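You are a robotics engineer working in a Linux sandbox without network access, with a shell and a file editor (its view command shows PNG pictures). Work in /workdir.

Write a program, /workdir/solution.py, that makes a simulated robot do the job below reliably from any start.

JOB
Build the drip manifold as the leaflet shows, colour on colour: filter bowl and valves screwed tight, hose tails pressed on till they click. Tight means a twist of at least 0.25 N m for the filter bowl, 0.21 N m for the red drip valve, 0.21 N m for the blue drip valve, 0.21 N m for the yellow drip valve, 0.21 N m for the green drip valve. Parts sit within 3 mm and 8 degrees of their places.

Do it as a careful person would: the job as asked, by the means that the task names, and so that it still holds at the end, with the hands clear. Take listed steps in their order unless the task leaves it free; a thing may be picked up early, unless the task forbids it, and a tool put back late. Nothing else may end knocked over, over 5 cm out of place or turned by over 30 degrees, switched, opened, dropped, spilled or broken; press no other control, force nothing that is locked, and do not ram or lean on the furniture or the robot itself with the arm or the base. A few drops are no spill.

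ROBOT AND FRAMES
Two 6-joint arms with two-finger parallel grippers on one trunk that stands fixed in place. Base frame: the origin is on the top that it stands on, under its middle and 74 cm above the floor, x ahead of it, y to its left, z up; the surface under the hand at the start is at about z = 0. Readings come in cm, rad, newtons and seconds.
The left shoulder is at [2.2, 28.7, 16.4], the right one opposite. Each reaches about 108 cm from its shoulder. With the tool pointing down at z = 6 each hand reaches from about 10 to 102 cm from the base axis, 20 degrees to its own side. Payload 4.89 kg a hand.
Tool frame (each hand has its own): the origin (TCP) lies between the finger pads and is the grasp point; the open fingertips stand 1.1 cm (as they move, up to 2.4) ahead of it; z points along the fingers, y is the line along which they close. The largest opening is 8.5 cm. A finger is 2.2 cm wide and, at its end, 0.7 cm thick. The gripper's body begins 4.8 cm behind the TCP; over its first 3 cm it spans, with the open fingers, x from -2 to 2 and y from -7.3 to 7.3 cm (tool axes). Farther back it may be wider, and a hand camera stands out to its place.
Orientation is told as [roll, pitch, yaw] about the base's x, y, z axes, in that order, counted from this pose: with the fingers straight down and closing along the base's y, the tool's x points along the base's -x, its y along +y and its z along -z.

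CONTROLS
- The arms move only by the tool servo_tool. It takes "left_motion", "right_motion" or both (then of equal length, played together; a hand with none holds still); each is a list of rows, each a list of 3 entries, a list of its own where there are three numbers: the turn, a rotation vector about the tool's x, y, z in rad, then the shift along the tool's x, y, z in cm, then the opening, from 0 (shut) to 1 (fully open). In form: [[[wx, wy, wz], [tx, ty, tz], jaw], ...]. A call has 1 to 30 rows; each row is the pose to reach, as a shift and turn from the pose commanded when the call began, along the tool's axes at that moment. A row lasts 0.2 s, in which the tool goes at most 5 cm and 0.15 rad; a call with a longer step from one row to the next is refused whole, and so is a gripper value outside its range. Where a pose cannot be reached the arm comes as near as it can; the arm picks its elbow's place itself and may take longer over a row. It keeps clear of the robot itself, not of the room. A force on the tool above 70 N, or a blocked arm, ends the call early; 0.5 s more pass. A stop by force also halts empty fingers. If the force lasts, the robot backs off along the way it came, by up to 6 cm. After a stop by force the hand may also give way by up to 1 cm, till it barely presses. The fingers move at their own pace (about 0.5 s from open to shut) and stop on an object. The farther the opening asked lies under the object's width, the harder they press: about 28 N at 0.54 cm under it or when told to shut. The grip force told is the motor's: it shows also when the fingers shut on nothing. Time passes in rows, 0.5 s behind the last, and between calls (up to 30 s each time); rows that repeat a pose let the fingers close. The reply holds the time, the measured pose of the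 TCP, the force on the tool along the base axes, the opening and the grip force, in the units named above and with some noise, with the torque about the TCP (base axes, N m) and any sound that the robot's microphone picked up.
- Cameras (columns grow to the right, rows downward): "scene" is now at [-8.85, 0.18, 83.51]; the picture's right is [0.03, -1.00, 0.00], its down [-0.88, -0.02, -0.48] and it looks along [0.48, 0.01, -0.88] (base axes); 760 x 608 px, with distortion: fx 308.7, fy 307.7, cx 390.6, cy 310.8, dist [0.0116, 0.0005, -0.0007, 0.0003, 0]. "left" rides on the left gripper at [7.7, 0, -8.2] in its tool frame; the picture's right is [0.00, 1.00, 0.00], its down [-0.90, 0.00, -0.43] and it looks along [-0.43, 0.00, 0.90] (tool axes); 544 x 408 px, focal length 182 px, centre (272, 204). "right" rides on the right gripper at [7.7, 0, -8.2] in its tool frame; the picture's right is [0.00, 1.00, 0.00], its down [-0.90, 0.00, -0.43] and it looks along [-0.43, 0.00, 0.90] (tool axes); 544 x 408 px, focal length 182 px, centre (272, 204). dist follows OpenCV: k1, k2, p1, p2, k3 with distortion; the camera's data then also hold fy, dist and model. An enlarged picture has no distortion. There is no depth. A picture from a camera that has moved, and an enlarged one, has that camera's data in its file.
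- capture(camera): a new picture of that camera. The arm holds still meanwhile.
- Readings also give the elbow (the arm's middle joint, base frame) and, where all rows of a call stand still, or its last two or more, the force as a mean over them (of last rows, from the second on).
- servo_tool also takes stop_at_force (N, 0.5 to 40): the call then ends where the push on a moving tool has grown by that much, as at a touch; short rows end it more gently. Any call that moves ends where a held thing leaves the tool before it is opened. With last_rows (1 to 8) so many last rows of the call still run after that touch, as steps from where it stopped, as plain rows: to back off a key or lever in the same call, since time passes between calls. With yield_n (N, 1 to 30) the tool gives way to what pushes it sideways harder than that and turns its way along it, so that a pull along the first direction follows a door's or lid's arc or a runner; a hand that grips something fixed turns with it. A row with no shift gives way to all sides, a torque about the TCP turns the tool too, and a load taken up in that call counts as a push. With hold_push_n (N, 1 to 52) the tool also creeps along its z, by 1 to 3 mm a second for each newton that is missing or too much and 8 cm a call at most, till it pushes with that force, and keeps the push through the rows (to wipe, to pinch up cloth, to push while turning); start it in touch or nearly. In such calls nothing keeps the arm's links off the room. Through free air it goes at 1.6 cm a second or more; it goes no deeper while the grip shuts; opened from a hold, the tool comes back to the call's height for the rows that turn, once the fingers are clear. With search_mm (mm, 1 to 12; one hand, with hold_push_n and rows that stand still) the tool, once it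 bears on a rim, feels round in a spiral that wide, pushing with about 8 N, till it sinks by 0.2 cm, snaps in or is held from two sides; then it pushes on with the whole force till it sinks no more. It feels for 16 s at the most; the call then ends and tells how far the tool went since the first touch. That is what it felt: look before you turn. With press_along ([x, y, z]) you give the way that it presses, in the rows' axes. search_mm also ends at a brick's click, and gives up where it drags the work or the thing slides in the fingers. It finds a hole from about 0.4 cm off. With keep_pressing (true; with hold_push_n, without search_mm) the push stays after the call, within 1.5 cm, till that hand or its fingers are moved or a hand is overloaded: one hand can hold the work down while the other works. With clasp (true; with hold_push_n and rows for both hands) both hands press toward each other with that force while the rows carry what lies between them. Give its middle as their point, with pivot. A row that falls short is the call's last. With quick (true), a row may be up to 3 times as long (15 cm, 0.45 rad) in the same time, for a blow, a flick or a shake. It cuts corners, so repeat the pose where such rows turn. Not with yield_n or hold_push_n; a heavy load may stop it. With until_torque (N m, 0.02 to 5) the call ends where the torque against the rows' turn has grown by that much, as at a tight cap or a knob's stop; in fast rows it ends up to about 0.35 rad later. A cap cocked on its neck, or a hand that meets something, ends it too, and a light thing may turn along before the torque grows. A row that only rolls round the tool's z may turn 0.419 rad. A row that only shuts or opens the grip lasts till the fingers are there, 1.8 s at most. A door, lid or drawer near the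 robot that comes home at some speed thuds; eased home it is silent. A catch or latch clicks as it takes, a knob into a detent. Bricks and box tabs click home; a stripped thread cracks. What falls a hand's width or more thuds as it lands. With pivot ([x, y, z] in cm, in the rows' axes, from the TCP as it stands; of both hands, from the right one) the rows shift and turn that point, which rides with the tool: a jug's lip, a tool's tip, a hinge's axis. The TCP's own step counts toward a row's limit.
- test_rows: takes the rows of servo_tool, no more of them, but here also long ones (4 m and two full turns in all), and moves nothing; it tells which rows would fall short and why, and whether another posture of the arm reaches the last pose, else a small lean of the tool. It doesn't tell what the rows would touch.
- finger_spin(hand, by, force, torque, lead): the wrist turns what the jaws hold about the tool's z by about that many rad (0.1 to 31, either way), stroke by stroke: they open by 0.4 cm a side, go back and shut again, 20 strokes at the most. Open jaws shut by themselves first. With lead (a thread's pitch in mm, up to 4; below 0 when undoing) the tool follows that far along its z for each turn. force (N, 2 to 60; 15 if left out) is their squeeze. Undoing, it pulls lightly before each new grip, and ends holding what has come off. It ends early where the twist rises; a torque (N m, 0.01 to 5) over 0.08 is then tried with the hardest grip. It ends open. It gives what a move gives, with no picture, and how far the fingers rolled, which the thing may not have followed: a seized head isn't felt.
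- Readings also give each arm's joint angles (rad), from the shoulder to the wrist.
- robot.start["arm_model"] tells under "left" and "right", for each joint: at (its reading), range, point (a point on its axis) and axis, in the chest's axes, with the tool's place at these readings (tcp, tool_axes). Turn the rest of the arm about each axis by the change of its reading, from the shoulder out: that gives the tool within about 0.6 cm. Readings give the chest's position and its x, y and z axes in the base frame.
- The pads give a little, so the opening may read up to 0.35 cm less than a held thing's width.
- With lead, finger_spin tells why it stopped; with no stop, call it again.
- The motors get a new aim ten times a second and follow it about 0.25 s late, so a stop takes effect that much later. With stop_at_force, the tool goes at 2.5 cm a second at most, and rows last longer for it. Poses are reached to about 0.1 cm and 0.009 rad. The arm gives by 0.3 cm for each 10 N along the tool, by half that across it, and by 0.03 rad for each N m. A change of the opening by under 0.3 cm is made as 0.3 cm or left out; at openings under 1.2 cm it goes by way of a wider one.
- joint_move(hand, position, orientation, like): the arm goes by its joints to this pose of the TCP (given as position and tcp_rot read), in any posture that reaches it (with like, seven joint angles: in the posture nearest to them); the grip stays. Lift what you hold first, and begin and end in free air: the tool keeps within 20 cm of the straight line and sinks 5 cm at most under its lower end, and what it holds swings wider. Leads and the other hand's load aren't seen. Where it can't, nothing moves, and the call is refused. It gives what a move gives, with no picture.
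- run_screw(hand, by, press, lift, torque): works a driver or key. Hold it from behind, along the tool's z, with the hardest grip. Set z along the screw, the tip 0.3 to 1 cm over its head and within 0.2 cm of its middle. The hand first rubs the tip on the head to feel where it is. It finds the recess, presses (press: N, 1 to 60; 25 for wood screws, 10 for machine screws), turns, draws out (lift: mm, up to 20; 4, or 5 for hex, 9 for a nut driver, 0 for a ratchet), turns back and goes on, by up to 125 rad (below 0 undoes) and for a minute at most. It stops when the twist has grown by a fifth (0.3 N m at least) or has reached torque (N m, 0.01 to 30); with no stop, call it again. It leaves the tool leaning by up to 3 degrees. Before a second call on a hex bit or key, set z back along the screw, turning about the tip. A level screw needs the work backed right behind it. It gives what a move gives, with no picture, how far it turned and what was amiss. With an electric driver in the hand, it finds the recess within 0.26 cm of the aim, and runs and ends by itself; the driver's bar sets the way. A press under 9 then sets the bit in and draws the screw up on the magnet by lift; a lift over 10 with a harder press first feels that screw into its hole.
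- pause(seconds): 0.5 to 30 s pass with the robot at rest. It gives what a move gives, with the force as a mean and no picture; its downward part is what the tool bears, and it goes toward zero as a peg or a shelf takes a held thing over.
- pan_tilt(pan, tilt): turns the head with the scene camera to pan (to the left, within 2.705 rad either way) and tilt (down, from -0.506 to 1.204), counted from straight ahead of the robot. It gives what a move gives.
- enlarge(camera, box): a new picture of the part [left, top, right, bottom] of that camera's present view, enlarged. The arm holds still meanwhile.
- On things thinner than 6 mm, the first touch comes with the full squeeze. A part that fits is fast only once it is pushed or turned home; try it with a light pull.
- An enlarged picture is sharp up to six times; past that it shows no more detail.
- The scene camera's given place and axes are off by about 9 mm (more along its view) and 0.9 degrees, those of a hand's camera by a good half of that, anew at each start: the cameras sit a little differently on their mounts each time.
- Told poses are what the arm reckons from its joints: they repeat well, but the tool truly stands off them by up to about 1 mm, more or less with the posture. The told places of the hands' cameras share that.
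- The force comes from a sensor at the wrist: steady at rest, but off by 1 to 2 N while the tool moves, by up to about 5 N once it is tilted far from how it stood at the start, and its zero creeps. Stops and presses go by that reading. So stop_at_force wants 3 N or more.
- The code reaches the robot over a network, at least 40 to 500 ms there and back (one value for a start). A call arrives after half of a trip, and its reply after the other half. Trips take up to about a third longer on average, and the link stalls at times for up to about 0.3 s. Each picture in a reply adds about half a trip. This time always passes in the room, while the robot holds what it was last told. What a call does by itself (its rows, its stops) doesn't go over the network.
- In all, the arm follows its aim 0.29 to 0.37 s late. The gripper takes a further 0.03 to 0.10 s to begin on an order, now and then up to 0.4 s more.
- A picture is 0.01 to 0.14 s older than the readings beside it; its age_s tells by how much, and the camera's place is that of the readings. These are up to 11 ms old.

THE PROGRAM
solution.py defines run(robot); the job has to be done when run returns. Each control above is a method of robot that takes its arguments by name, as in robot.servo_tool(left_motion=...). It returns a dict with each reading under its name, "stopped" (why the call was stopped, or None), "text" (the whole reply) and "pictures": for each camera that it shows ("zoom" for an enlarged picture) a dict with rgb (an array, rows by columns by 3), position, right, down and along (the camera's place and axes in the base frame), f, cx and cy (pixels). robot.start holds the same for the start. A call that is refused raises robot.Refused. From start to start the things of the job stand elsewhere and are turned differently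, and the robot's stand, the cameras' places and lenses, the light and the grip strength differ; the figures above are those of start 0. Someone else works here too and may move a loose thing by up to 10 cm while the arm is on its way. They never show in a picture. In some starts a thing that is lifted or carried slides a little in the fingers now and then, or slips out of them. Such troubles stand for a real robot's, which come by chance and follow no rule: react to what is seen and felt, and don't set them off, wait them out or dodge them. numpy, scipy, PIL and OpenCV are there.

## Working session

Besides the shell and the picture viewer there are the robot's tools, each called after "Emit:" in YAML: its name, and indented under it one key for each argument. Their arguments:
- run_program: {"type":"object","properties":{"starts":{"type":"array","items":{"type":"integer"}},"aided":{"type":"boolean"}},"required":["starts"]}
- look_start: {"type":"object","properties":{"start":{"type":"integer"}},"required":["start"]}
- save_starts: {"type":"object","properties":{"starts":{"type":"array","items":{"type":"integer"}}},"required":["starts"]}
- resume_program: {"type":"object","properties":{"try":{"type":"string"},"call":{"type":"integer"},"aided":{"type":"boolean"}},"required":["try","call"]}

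Start 0 reads:
time_s: 0.0
left_position: [54.27, 14.34, 34.86]
left_tcp_rot: [0.0, 0.0, 0.002]
left_force: [0.0, 0.0, 0.0]
left_torque: [0.0, 0.0, 0.0]
left_finger_gap: 8.51
left_finger_force: 0.1
left_joint angles: [0.278, 0.113, 0.0, 1.445, 1.559, 1.571, 0.279]
left_elbow: [10.41, 40.01, 58.61]
right_position: [50.46, -24.43, 29.03]
right_tcp_rot: [0.0, 0.0, 0.0]
right_force: [0.0, 0.0, 0.0]
right_torque: [0.0, 0.0, 0.0]
right_finger_gap: 8.51
right_finger_force: 0.0
right_joint angles: [0.093, -0.068, 0.0, 1.782, 1.714, 1.571, 0.093]
right_elbow: [2.98, -41.6, 58.78]
chest position: [-0.01, 0.01, 16.37]
chest axes: [[1.0, 0.0, 0.0], [0.0, 1.0, 0.0], [0.0, 0.0, 1.0]]
head pan, tilt: [0.024, 1.066]
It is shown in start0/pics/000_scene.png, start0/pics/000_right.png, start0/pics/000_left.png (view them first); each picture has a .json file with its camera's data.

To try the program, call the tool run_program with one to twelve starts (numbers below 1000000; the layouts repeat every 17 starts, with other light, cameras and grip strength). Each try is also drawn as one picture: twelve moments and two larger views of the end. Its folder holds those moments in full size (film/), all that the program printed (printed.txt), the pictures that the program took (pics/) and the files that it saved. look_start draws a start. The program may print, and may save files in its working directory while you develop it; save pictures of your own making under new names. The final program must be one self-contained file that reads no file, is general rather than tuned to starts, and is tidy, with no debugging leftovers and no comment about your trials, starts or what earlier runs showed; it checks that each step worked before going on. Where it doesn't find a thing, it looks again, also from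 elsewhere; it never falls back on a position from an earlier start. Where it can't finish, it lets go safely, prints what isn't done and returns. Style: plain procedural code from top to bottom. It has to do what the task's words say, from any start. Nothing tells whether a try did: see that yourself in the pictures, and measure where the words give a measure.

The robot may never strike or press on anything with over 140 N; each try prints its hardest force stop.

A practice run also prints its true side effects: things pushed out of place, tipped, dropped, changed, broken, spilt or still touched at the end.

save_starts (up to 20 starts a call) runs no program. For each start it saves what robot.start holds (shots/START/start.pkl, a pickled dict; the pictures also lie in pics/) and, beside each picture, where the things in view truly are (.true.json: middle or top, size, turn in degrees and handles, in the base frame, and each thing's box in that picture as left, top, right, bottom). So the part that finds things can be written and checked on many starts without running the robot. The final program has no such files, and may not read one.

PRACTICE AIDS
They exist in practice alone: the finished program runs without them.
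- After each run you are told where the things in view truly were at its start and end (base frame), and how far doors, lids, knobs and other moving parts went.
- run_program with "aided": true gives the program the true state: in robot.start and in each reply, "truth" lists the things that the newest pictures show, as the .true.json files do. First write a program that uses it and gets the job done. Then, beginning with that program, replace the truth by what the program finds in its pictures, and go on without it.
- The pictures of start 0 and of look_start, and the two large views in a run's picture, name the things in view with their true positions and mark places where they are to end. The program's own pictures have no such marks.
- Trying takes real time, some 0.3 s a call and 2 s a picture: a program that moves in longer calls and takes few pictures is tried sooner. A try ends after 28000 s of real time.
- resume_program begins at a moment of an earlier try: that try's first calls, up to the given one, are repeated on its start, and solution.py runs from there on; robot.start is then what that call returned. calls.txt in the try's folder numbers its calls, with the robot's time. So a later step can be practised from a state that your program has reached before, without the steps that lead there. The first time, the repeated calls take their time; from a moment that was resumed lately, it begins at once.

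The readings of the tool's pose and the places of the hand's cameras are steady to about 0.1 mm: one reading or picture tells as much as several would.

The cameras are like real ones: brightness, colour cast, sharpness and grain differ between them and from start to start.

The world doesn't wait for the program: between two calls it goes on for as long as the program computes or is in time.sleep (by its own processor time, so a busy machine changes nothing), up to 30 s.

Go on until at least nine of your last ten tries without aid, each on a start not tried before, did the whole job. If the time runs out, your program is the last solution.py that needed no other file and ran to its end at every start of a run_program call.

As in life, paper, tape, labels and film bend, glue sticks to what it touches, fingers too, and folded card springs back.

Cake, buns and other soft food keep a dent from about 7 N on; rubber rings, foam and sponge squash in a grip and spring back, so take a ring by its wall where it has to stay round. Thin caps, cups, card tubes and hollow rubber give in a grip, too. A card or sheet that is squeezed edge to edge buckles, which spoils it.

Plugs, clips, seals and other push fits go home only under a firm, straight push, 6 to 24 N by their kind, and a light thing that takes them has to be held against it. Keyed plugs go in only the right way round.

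```bash
cd /workdir && ls -laR . | head -50 && cat start0/pics/*.json; nproc; free -g; python3 -V
```

```text
.:
total 16
drwxr-xr-x  4 agent agent 4096 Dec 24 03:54 .
drwxr-xr-x 22 root  root  4096 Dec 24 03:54 ..
drwxr-xr-x  2 agent agent 4096 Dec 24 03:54 pics
drwxr-xr-x  3 agent agent 4096 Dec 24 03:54 start0

./pics:
total 8
drwxr-xr-x 2 agent agent 4096 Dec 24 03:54 .
drwxr-xr-x 4 agent agent 4096 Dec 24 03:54 ..

./start0:
total 12
drwxr-xr-x 3 agent agent 4096 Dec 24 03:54 .
drwxr-xr-x 4 agent agent 4096 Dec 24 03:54 ..
drwxr-xr-x 2 agent agent 4096 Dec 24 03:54 pics

./start0/pics:
total 1392
drwxr-xr-x 2 agent agent   4096 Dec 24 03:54 .
drwxr-xr-x 3 agent agent   4096 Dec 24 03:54 ..
-rw-r--r-- 1 agent agent    192 Jan  1  1970 000_left.json
-rw-r--r-- 1 agent agent 316529 Jan  1  1970 000_left.png
-rw-r--r-- 1 agent agent    191 Jan  1  1970 000_right.json
-rw-r--r-- 1 agent agent 373244 Jan  1  1970 000_right.png
-rw-r--r-- 1 agent agent    271 Jan  1  1970 000_scene.json
-rw-r--r-- 1 agent agent 706691 Jan  1  1970 000_scene.png
{"position": [46.63, 14.35, 43.02], "right": [-0.0003, 1.0, 0.0001], "down": [0.9027, 0.0003, 0.4303], "along": [0.4303, 0.0003, -0.9027], "f": 181.6, "cx": 272.0, "cy": 204.0, "age_s": 0.052}{"position": [42.76, -24.36, 37.1], "right": [0.001, 1.0, 0.0007], "down": [0.9023, -0.0012, 0.4311], "along": [0.4311, 0.0003, -0.9023], "f": 181.6, "cx": 272.0, "cy": 204.0, "age_s": 0.052}{"position": [-8.85, 0.18, 83.51], "right": [0.025, -0.9997, 0.0], "down": [-0.8752, -0.0219, -0.4833], "along": [0.4832, 0.0121, -0.8754], "f": 308.7, "cx": 390.6, "cy": 310.8, "fy": 307.7, "dist": [0.0116, 0.0005, -0.0007, 0.0003, 0], "model": "radial", "age_s": 0.055}2
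               total        used        free      shared  buff/cache   available
Mem:               3           0           3           0           0           3
Swap:              0           0           0
Python 3.13.15
```

View /workdir/start0/pics/000_scene.png

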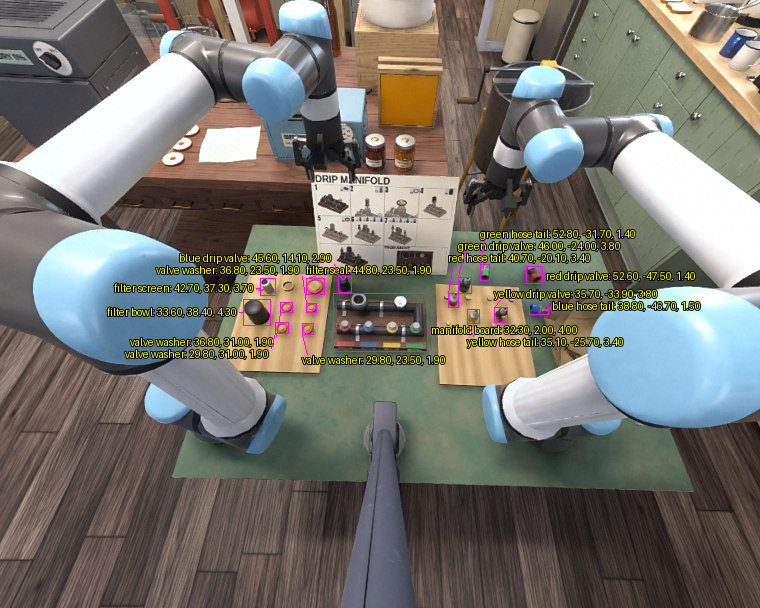

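View /workdir/start0/pics/000_right.png

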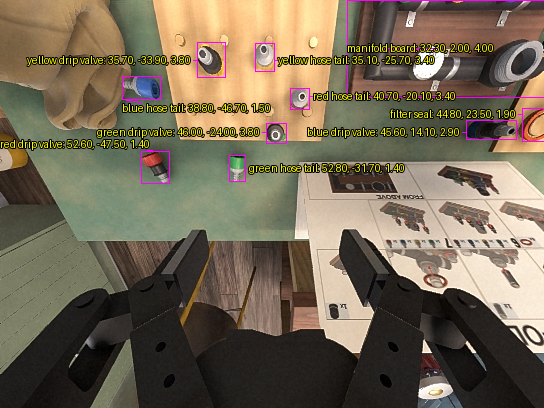

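View /workdir/start0/pics/000_left.png

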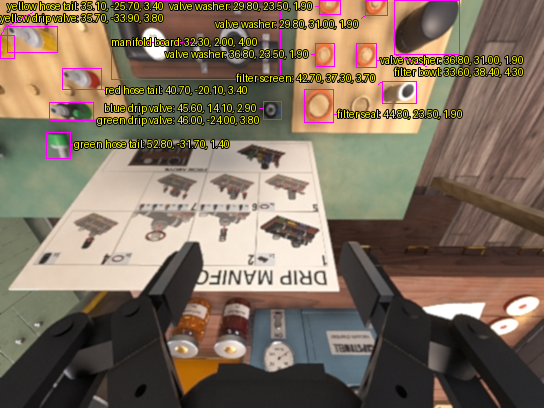

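Emit:
save_starts:
  starts: [0,1,2,3,4,5,6,7,8,9,10,11,12,13,14,15,16]

```text
shots/0: start.pkl, pics/000_scene.true.json, pics/000_right.true.json, pics/000_left.true.json
shots/1: start.pkl, pics/000_scene.true.json, pics/000_right.true.json, pics/000_left.true.json
shots/2: start.pkl, pics/000_scene.true.json, pics/000_right.true.json, pics/000_left.true.json
shots/3: start.pkl, pics/000_scene.true.json, pics/000_right.true.json, pics/000_left.true.json
shots/4: start.pkl, pics/000_scene.true.json, pics/000_right.true.json, pics/000_left.true.json
shots/5: start.pkl, pics/000_scene.true.json, pics/000_right.true.json, pics/000_left.true.json
shots/6: start.pkl, pics/000_scene.true.json, pics/000_right.true.json, pics/000_left.true.json
shots/7: start.pkl, pics/000_scene.true.json, pics/000_right.true.json, pics/000_left.true.json
shots/8: start.pkl, pics/000_scene.true.json, pics/000_right.true.json, pics/000_left.true.json
shots/9: start.pkl, pics/000_scene.true.json, pics/000_right.true.json, pics/000_left.true.json
shots/10: start.pkl, pics/000_scene.true.json, pics/000_right.true.json, pics/000_left.true.json
shots/11: start.pkl, pics/000_scene.true.json, pics/000_right.true.json, pics/000_left.true.json
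shots/12: start.pkl, pics/000_scene.true.json, pics/000_right.true.json, pics/000_left.true.json
shots/13: start.pkl, pics/000_scene.true.json, pics/000_right.true.json, pics/000_left.true.json
shots/14: start.pkl, pics/000_scene.true.json, pics/000_right.true.json, pics/000_left.true.json
shots/15: start.pkl, pics/000_scene.true.json, pics/000_right.true.json, pics/000_left.true.json
shots/16: start.pkl, pics/000_scene.true.json, pics/000_right.true.json, pics/000_left.true.json
```

```bash
cd /workdir && cat > solution.py <<'EOF'
import numpy as np, pickle
from PIL import Image
def run(robot):
    s = robot.start
    for k,v in s.items():
        if k not in ('pictures',): print(k, ':', v)
    for box in ([310,168,460,288],[312,170,387,230],[380,170,455,230],[312,215,387,275],[380,215,455,275],[325,275,435,360],[235,265,335,345],[435,255,555,345]):
        r = robot.enlarge(camera='scene', box=box)
        print(r['text'])
        print({k:(v if k!='rgb' else v.shape) for k,v in r['pictures']['zoom'].items()})
EOF
```

```text
(no output)
```

Emit:
run_program:
  starts: [0]
  aided: true

```text
start 0: the program ran to its end; ended at 3 s after 8 calls; force stops 0; side effects: none; picture: runs/002_start0/film.png
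truly, at the start (base frame, cm): manifold board middle [32.3, 2.0, 4.0], turned -90.0 degrees; filter seal middle [44.8, 23.5, 1.9], turned -90.0 degrees; filter screen middle [42.7, 37.3, 3.7], turned 103.0 degrees; valve washer middle [36.8, 31.0, 1.9], turned -90.0 degrees; valve washer middle [36.8, 23.5, 1.9], turned -90.0 degrees; valve washer middle [29.8, 31.0, 1.9], turned -90.0 degrees; valve washer middle [29.8, 23.5, 1.9], turned -90.0 degrees; filter bowl middle [33.6, 38.4, 4.3], turned -16.0 degrees; red drip valve middle [52.6, -47.5, 1.4], turned 114.0 degrees; red hose tail middle [40.7, -20.1, 3.4], turned 106.0 degrees; blue drip valve middle [45.6, 14.1, 2.9], turned 167.0 degrees; blue hose tail middle [38.8, -46.7, 1.5], turned -9.0 degrees; yellow drip valve middle [35.7, -33.9, 3.8], turned -76.0 degrees; yellow hose tail middle [35.1, -25.7, 3.4], turned 65.0 degrees; green drip valve middle [46.0, -24.0, 3.8], turned 160.0 degrees; green hose tail middle [52.8, -31.7, 1.4], turned -99.0 degrees
truly, at the end (base frame, cm): manifold board middle [32.3, 2.0, 4.0], turned -90.0 degrees; filter seal middle [44.8, 23.5, 1.9], turned -90.0 degrees; filter screen middle [42.7, 37.3, 3.7], turned 103.0 degrees; valve washer middle [36.8, 31.0, 1.9], turned -90.0 degrees; valve washer middle [36.8, 23.5, 1.9], turned -90.0 degrees; valve washer middle [29.8, 31.0, 1.9], turned -90.0 degrees; valve washer middle [29.8, 23.5, 1.9], turned -90.0 degrees; filter bowl middle [33.6, 38.4, 4.3], turned -16.0 degrees; red drip valve middle [52.6, -47.5, 1.4], turned 114.0 degrees; red hose tail middle [40.7, -20.1, 3.4], turned 106.0 degrees; blue drip valve middle [45.6, 14.1, 2.9], turned 167.0 degrees; blue hose tail middle [38.8, -46.7, 1.5], turned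 -9.0 degrees; yellow drip valve middle [35.7, -33.9, 3.8], turned -76.0 degrees; yellow hose tail middle [35.1, -25.7, 3.4], turned 65.0 degrees; green drip valve middle [46.0, -24.0, 3.8], turned 160.0 degrees; green hose tail middle [52.8, -31.7, 1.4], turned -99.0 degrees
], 'tool_axes': [[-1.0, -0.0002, -0.0002], [-0.0002, 1.0, 0.0005], [0.0002, 0.0005, -1.0]]}}
5.06 times; it has an f, cx and cy of its own
{'position': array([-8.85,  0.18, 83.51]), 'right': array([ 0.025 , -0.9997,  0.    ]), 'down': array([-0.8752, -0.0219, -0.4833]), 'along': array([ 0.4832,  0.0121, -0.8754]), 'f': 1561.0, 'cx': 408.3, 'cy': 722.1, 'age_s': 0.037, 'rgb': (607, 760, 3)}
10.13 times; it has an f, cx and cy of its own
{'position': array([-8.85,  0.18, 83.51]), 'right': array([ 0.025 , -0.9997,  0.    ]), 'down': array([-0.8752, -0.0219, -0.4833]), 'along': array([ 0.4832,  0.0121, -0.8754]), 'f': 3128.5, 'cx': 795.7, 'cy': 1426.6, 'age_s': 0.043, 'rgb': (607, 760, 3)}
10.13 times; it has an f, cx and cy of its own
{'position': array([-8.85,  0.18, 83.51]), 'right': array([ 0.025 , -0.9997,  0.    ]), 'down': array([-0.8752, -0.0219, -0.4833]), 'along': array([ 0.4832,  0.0121, -0.8754]), 'f': 3128.5, 'cx': 107.9, 'cy': 1426.6, 'age_s': 0.035, 'rgb': (607, 760, 3)}
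10.11 times; it has an f, cx and cy of its own
{'position': array([-8.85,  0.18, 83.51]), 'right': array([ 0.025 , -0.9997,  0.    ]), 'down': array([-0.8752, -0.0219, -0.4833]), 'along': array([ 0.4832,  0.0121, -0.8754]), 'f': 3119.9, 'cx': 794.9, 'cy': 969.3, 'age_s': 0.031, 'rgb': (607, 760, 3)}
10.11 times; it has an f, cx and cy of its own
{'position': array([-8.85,  0.18, 83.51]), 'right': array([ 0.025 , -0.9997,  0.    ]), 'down': array([-0.8752, -0.0219, -0.4833]), 'along': array([ 0.4832,  0.0121, -0.8754]), 'f': 3119.9, 'cx': 108.3, 'cy': 969.3, 'age_s': 0.027, 'rgb': (607, 760, 3)}
6.91 times; it has an f, cx and cy of its own
{'position': array([-8.85,  0.18, 83.51]), 'right': array([ 0.025 , -0.9997,  0.    ]), 'down': array([-0.8752, -0.0219, -0.4833]), 'along': array([ 0.4832,  0.0121, -0.8754]), 'f': 2133.8, 'cx': 453.2, 'cy': 256.7, 'age_s': 0.042, 'rgb': (607, 760, 3)}
7.56 times; it has an f, cx and cy of its own
{'position': array([-8.85,  0.18, 83.51]), 'right': array([ 0.025 , -0.9997,  0.    ]), 'down': array([-0.8752, -0.0219, -0.4833]), 'along': array([ 0.4832,  0.0121, -0.8754]), 'f': 2333.6, 'cx': 1176.5, 'cy': 347.0, 'age_s': 0.024, 'rgb': (607, 760, 3)}
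6.36 times; it has an f, cx and cy of its own
{'position': array([-8.85,  0.18, 83.51]), 'right': array([ 0.025 , -0.9997,  0.    ]), 'down': array([-0.8752, -0.0219, -0.4833]), 'along': array([ 0.4832,  0.0121, -0.8754]), 'f': 1964.7, 'cx': -282.5, 'cy': 372.1, 'age_s': 0.05, 'rgb': (607, 760, 3)}
```

```bash
cd /workdir && ls -R runs | head -50; cat runs/002_start0/printed.txt | head -60 | cut -c1-6000; cat shots/0/pics/000_scene.true.json
```

```text
runs:
002_start0

runs/002_start0:
calls.txt
film
film.png
pics
printed.txt
solution.py

runs/002_start0/film:
00_0s.png
01_0s.png
02_0s.png
03_0s.png
04_0s.png
05_0s.png
06_3s.png
07_3s.png
08_3s.png
09_3s.png
10_3s.png
11_3s.png

runs/002_start0/pics:
000_left.json
000_left.png
000_right.json
000_right.png
000_scene.json
000_scene.png
001_zoom.json
001_zoom.png
002_zoom.json
002_zoom.png
003_zoom.json
003_zoom.png
004_zoom.json
004_zoom.png
005_zoom.json
005_zoom.png
006_zoom.json
006_zoom.png
007_zoom.json
007_zoom.png
008_zoom.json
008_zoom.png
stopped : None
text : time_s: 0.0
left_position: [54.27, 14.34, 34.86]
left_tcp_rot: [0.0, 0.0, 0.002]
left_force: [0.0, 0.0, 0.0]
left_torque: [0.0, 0.0, 0.0]
left_finger_gap: 8.51
left_finger_force: 0.1
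left_joint angles: [0.278, 0.113, 0.0, 1.445, 1.559, 1.571, 0.279]
left_elbow: [10.41, 40.01, 58.61]
right_position: [50.46, -24.43, 29.03]
right_tcp_rot: [0.0, 0.0, 0.0]
right_force: [0.0, 0.0, 0.0]
right_torque: [0.0, 0.0, 0.0]
right_finger_gap: 8.51
right_finger_force: 0.0
right_joint angles: [0.093, -0.068, 0.0, 1.782, 1.714, 1.571, 0.093]
right_elbow: [2.98, -41.6, 58.78]
chest position: [-0.01, 0.01, 16.37]
chest axes: [[1.0, 0.0, 0.0], [0.0, 1.0, 0.0], [0.0, 0.0, 1.0]]
head pan, tilt: [0.024, 1.066]
time_s : 0.0
left_position : [54.27, 14.34, 34.86]
left_tcp_rot : [0.0, 0.0, 0.002]
left_force : [0.0, 0.0, 0.0]
left_torque : [0.0, 0.0, 0.0]
left_finger_gap : 8.51
left_finger_force : 0.1
left_joint angles : [0.278, 0.113, 0.0, 1.445, 1.559, 1.571, 0.279]
left_elbow : [10.41, 40.01, 58.61]
right_position : [50.46, -24.43, 29.03]
right_tcp_rot : [0.0, 0.0, 0.0]
right_force : [0.0, 0.0, 0.0]
right_torque : [0.0, 0.0, 0.0]
right_finger_gap : 8.51
right_finger_force : 0.0
right_joint angles : [0.093, -0.068, 0.0, 1.782, 1.714, 1.571, 0.093]
right_elbow : [2.98, -41.6, 58.78]
chest position : [-0.01, 0.01, 16.37]
chest axes : [[1.0, 0.0, 0.0], [0.0, 1.0, 0.0], [0.0, 0.0, 1.0]]
head pan, tilt : [0.024, 1.066]
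truth : [{'name': 'manifold board', 'centre': [32.3, 2.0, 4.0], 'size': [27.0, 16.0, 7.9], 'yaw': -90.0, 'tilt': 0, 'foot_top_z': [0.0, 7.9]}, {'name': 'filter seal', 'centre': [44.8, 23.5, 1.9], 'size': [5.6, 5.6, 0.4], 'yaw': -90.0, 'tilt': 0, 'foot_top_z': [1.7, 2.1]}, {'name': 'filter screen', 'centre': [42.7, 37.3, 3.7], 'size': [2.8, 2.8, 5.6], 'yaw': 103.0, 'tilt': 0, 'foot_top_z': [0.9, 6.5]}, {'name': 'valve washer', 'centre': [36.8, 31.0, 1.9], 'size': [3.3, 3.3, 0.4], 'yaw': -90.0, 'tilt': 0, 'foot_top_z': [1.7, 2.1]}, {'name': 'valve washer', 'centre': [36.8, 23.5, 1.9], 'size': [3.3, 3.3, 0.4], 'yaw': -90.0, 'tilt': 0, 'foot_top_z': [1.7, 2.1]}, {'name': 'valve washer', 'centre': [29.8, 31.0, 1.9], 'size': [3.3, 3.3, 0.4], 'yaw': -90.0, 'tilt': 0, 'foot_top_z': [1.7, 2.1]}, {'name': 'valve washer', 'centre': [29.8, 23.5, 1.9], 'size': [3.3, 3.3, 0.4], 'yaw': -90.0, 'tilt': 0, 'foot_top_z': [1.7, 2.1]}, {'name': 'filter bowl', 'centre': [33.6, 38.4, 4.3], 'size': [5.5, 5.5, 6.8], 'yaw': -16.0, 'tilt': 0, 'foot_top_z': [0.9, 7.7]}, {'name': 'red drip valve', 'centre': [52.6, -47.5, 1.4], 'size': [3.2, 3.4, 5.8], 'yaw': 114.0, 'tilt': 97, 'foot_top_z': [-1.2, 4.0]}, {'name': 'red hose tail', 'centre': [40.7, -20.1, 3.4], 'size': [2.9, 2.9, 5.0], 'yaw': 106.0, 'tilt': 0, 'foot_top_z': [0.9, 5.9]}, {'name': 'blue drip valve', 'centre': [45.6, 14.1, 2.9], 'size': [3.2, 3.4, 5.8], 'yaw': 167.0, 'tilt': 0, 'foot_top_z': [0.0, 5.8]}, {'name': 'blue hose tail', 'centre': [38.8, -46.7, 1.5], 'size': [2.9, 2.9, 5.0], 'yaw': -9.0, 'tilt': 90, 'foot_top_z': [-0.4, 3.3]}, {'name': 'yellow drip valve', 'centre': [35.7, -33.9, 3.8], 'size': [3.2, 3.4, 5.8], 'yaw': -76.0, 'tilt': 0, 'foot_top_z': [0.9, 6.7]}, {'name': 'yellow hose tail', 'centre': [35.1, -25.7, 3.4], 'size':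 [2.9, 2.9, 5.0], 'yaw': 65.0, 'tilt': 0, 'foot_top_z': [0.9, 5.9]}, {'name': 'green drip valve', 'centre': [46.0, -24.0, 3.8], 'size': [3.2, 3.4, 5.8], 'yaw': 160.0, 'tilt': 0, 'foot_top_z': [0.9, 6.7]}, {'name': 'green hose tail', 'centre': [52.8, -31.7, 1.4], 'size': [2.9, 2.9, 5.0], 'yaw': -99.0, 'tilt': 90, 'foot_top_z': [-0.3, 3.1]}]
arm_model : {'left': {'at': [0.27733, 0.11327, 0.0, 1.44583, 1.5584, 1.57097, 0.2789], 'range': [[-2.96706, 2.96706], [-1.65806, 1.95477], [0.0, 0.0], [0.03491, 2.86234], [-1.15192, 4.76475], [-2.96706, 2.96706], [-3.05433, 3.05433]], 'point': [[6.0, 42.0, 0.0], [2.22, 28.73, 0.0], [2.22, 28.73, 0.0], [10.43, 40.01, 42.23], [48.13, 29.28, 42.69], [44.66, 17.07, 42.69], [54.27, 14.33, 32.68]], 'axis': [[0.0, 0.0, -1.0], [0.2737, 0.9618, 0.0], [0.0, 0.0, 0.0], [0.2737, 0.9618, 0.0], [-0.2737, -0.9618, 0.0], [0.9618, -0.2737, -0.0007], [0.0006, -0.0003, 1.0]], 'slides': [False, False, False, False, False, False, False], 'tcp': [54.26, 14.34, 18.48], 'tool_axes': [[-1.0, -0.0016, 0.0006], [-0.0016, 1.0, 0.0003], [-0.0006, 0.0003, -1.0]]}, 'right': {'at': [0.09198, -0.06859, 0.0, 1.78181, 1.71356, 1.57027, 0.0918], 'range': [[-2.96706, 2.96706], [-1.65806, 1.95477], [0.0, 0.0], [0.03491, 2.86234], [-1.15192, 4.76475], [-2.96706, 2.96706], [-3.05433, 3.05433]], 'point': [[6.0, -42.0, 0.0], [4.73, -28.26, 0.0], [4.73, -28.26, 0.0], [3.04, -41.57, 42.4], [41.68, -38.01, 36.84], [40.51, -25.36, 36.84], [50.47, -24.44, 26.84]], 'axis': [[0.0, 0.0, 1.0], [-0.0918, 0.9958, 0.0], [0.0, 0.0, 0.0], [-0.0918, 0.9958, 0.0], [0.0918, -0.9958, 0.0], [-0.9958, -0.0918, -0.0003], [0.0002, 0.0005, -1.0]], 'slides': [False, False, False, False, False, False, False], 'tcp': [50.47, -24.43, 12.64], 'tool_axes': [[-1.0, -0.0002, -0.0002], [-0.0002, 1.0, 0.0005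], [0.0002, 0.0005, -1.0]]}}
5.06 times; it has an f, cx and cy of its own
{'position': array([-8.85,  0.18, 83.51]), 'right': array([ 0.025 , -0.9997,  0.    ]), 'down': array([-0.8752, -0.0219, -0.4833]), 'along': array([ 0.4832,  0.0121, -0.8754]), 'f': 1561.0, 'cx': 408.3, 'cy': 722.1, 'age_s': 0.037, 'rgb': (607, 760, 3)}
10.13 times; it has an f, cx and cy of its own
{'position': array([-8.85,  0.18, 83.51]), 'right': array([ 0.025 , -0.9997,  0.    ]), 'down': array([-0.8752, -0.0219, -0.4833]), 'along': array([ 0.4832,  0.0121, -0.8754]), 'f': 3128.5, 'cx': 795.7, 'cy': 1426.6, 'age_s': 0.043, 'rgb': (607, 760, 3)}
10.13 times; it has an f, cx and cy of its own
{'position': array([-8.85,  0.18, 83.51]), 'right': array([ 0.025 , -0.9997,  0.    ]), 'down': array([-0.8752, -0.0219, -0.4833]), 'along': array([ 0.4832,  0.0121, -0.8754]), 'f': 3128.5, 'cx': 107.9, 'cy': 1426.6, 'age_s': 0.035, 'rgb': (607, 760, 3)}
10.11 times; it has an f, cx and cy of its own
{'position': array([-8.85,  0.18, 83.51]), 'right': array([ 0.025 , -0.9997,  0.    ]), 'down': array([-0.8752, -0.0219, -0.4833]), 'along': array([ 0.4832,  0.0121, -0.8754]), 'f': 3119.9, 'cx': 794.9, 'cy': 969.3, 'age_s': 0.031, 'rgb': (607, 760, 3)}
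10.11 times; it has an f, cx and cy of its own
{'position': array([-8.85,  0.18, 83.51]), 'right': array([ 0.025 , -0.9997,  0.    ]), 'down': array([-0.8752, -0.0219, -0.4833]), 'along': array([ 0.4832,  0.0121, -0.8754]), 'f': 3119.9, 'cx': 108.3, 'cy': 969.3, 'age_s': 0.027, 'rgb': (607, 760, 3)}
6.91 times; it has an f, cx and cy of its own
{'position': array([-8.85,  0.18, 83.51]), 'right': array([ 0.025 , -0.9997,  0.    ]), 'down': array([-0.8752, -0.0219, -0.4833]), 'along': array([ 0.4832,  0.0121, -0.8754]), 'f': 2133.8, 'cx': 453.2, 'cy': 256.7, 'age_s': 0.042, 'rgb': (607, 760, 3)}
7.56 times; it has an f, cx and cy of its own
{'position': array([-8.85,  0.18, 83.51]), 'right': array([ 0.025 , -0.9997,  0.    ]), 'down': array([-0.8752, -0.0219, -0.4833]), 'along': array([ 0.4832,  0.0121, -0.8754]), 'f': 2333.6, 'cx': 1176.5, 'cy': 347.0, 'age_s': 0.024, 'rgb': (607, 760, 3)}
6.36 times; it has an f, cx and cy of its own
{'position': array([-8.85,  0.18, 83.51]), 'right': array([ 0.025 , -0.9997,  0.    ]), 'down': array([-0.8752, -0.0219, -0.4833]), 'along': array([ 0.4832,  0.0121, -0.8754]), 'f': 1964.7, 'cx': -282.5, 'cy': 372.1, 'age_s': 0.05, 'rgb': (607, 760, 3)}
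{"time_s": 0.0, "things": [{"name": "manifold board", "centre": [32.3, 2.0, 4.0], "size": [27.0, 16.0, 7.9], "yaw": -90.0, "tilt": 0, "foot_top_z": [0.0, 7.9], "box": [333, 293, 427, 351]}, {"name": "filter seal", "centre": [44.8, 23.5, 1.9], "size": [5.6, 5.6, 0.4], "yaw": -90.0, "tilt": 0, "foot_top_z": [1.7, 2.1], "box": [306, 278, 324, 294]}, {"name": "filter screen", "centre": [42.7, 37.3, 3.7], "size": [2.8, 2.8, 5.6], "yaw": 103.0, "tilt": 0, "foot_top_z": [0.9, 6.5], "box": [260, 278, 275, 295]}, {"name": "valve washer", "centre": [36.8, 31.0, 1.9], "size": [3.3, 3.3, 0.4], "yaw": -90.0, "tilt": 0, "foot_top_z": [1.7, 2.1], "box": [280, 302, 292, 312]}, {"name": "valve washer", "centre": [36.8, 23.5, 1.9], "size": [3.3, 3.3, 0.4], "yaw": -90.0, "tilt": 0, "foot_top_z": [1.7, 2.1], "box": [306, 303, 316, 312]}, {"name": "valve washer", "centre": [29.8, 31.0, 1.9], "size": [3.3, 3.3, 0.4], "yaw": -90.0, "tilt": 0, "foot_top_z": [1.7, 2.1], "box": [275, 322, 288, 333]}, {"name": "valve washer", "centre": [29.8, 23.5, 1.9], "size": [3.3, 3.3, 0.4], "yaw": -90.0, "tilt": 0, "foot_top_z": [1.7, 2.1], "box": [302, 323, 313, 334]}, {"name": "filter bowl", "centre": [33.6, 38.4, 4.3], "size": [5.5, 5.5, 6.8], "yaw": -16.0, "tilt": 0, "foot_top_z": [0.9, 7.7], "box": [243, 299, 270, 325]}, {"name": "red drip valve", "centre": [52.6, -47.5, 1.4], "size": [3.2, 3.4, 5.8], "yaw": 114.0, "tilt": 97, "foot_top_z": [-1.2, 4.0], "box": [526, 266, 542, 283]}, {"name": "red hose tail", "centre": [40.7, -20.1, 3.4], "size": [2.9, 2.9, 5.0], "yaw": 106.0, "tilt": 0, "foot_top_z": [0.9, 5.9], "box": [448, 293, 458, 307]}, {"name": "blue drip valve", "centre": [45.6, 14.1, 2.9], "size": [3.2, 3.4, 5.8], "yaw": 167.0, "tilt": 0, "foot_top_z": [0.0, 5.8], "box": [338, 276, 351, 292]}, {"name":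 "blue hose tail", "centre": [38.8, -46.7, 1.5], "size": [2.9, 2.9, 5.0], "yaw": -9.0, "tilt": 90, "foot_top_z": [-0.4, 3.3], "box": [529, 303, 548, 314]}, {"name": "yellow drip valve", "centre": [35.7, -33.9, 3.8], "size": [3.2, 3.4, 5.8], "yaw": -76.0, "tilt": 0, "foot_top_z": [0.9, 6.7], "box": [494, 307, 507, 322]}, {"name": "yellow hose tail", "centre": [35.1, -25.7, 3.4], "size": [2.9, 2.9, 5.0], "yaw": 65.0, "tilt": 0, "foot_top_z": [0.9, 5.9], "box": [467, 309, 479, 323]}, {"name": "green drip valve", "centre": [46.0, -24.0, 3.8], "size": [3.2, 3.4, 5.8], "yaw": 160.0, "tilt": 0, "foot_top_z": [0.9, 6.7], "box": [458, 277, 471, 293]}, {"name": "green hose tail", "centre": [52.8, -31.7, 1.4], "size": [2.9, 2.9, 5.0], "yaw": -99.0, "tilt": 90, "foot_top_z": [-0.3, 3.1], "box": [480, 264, 489, 280]}]}
```

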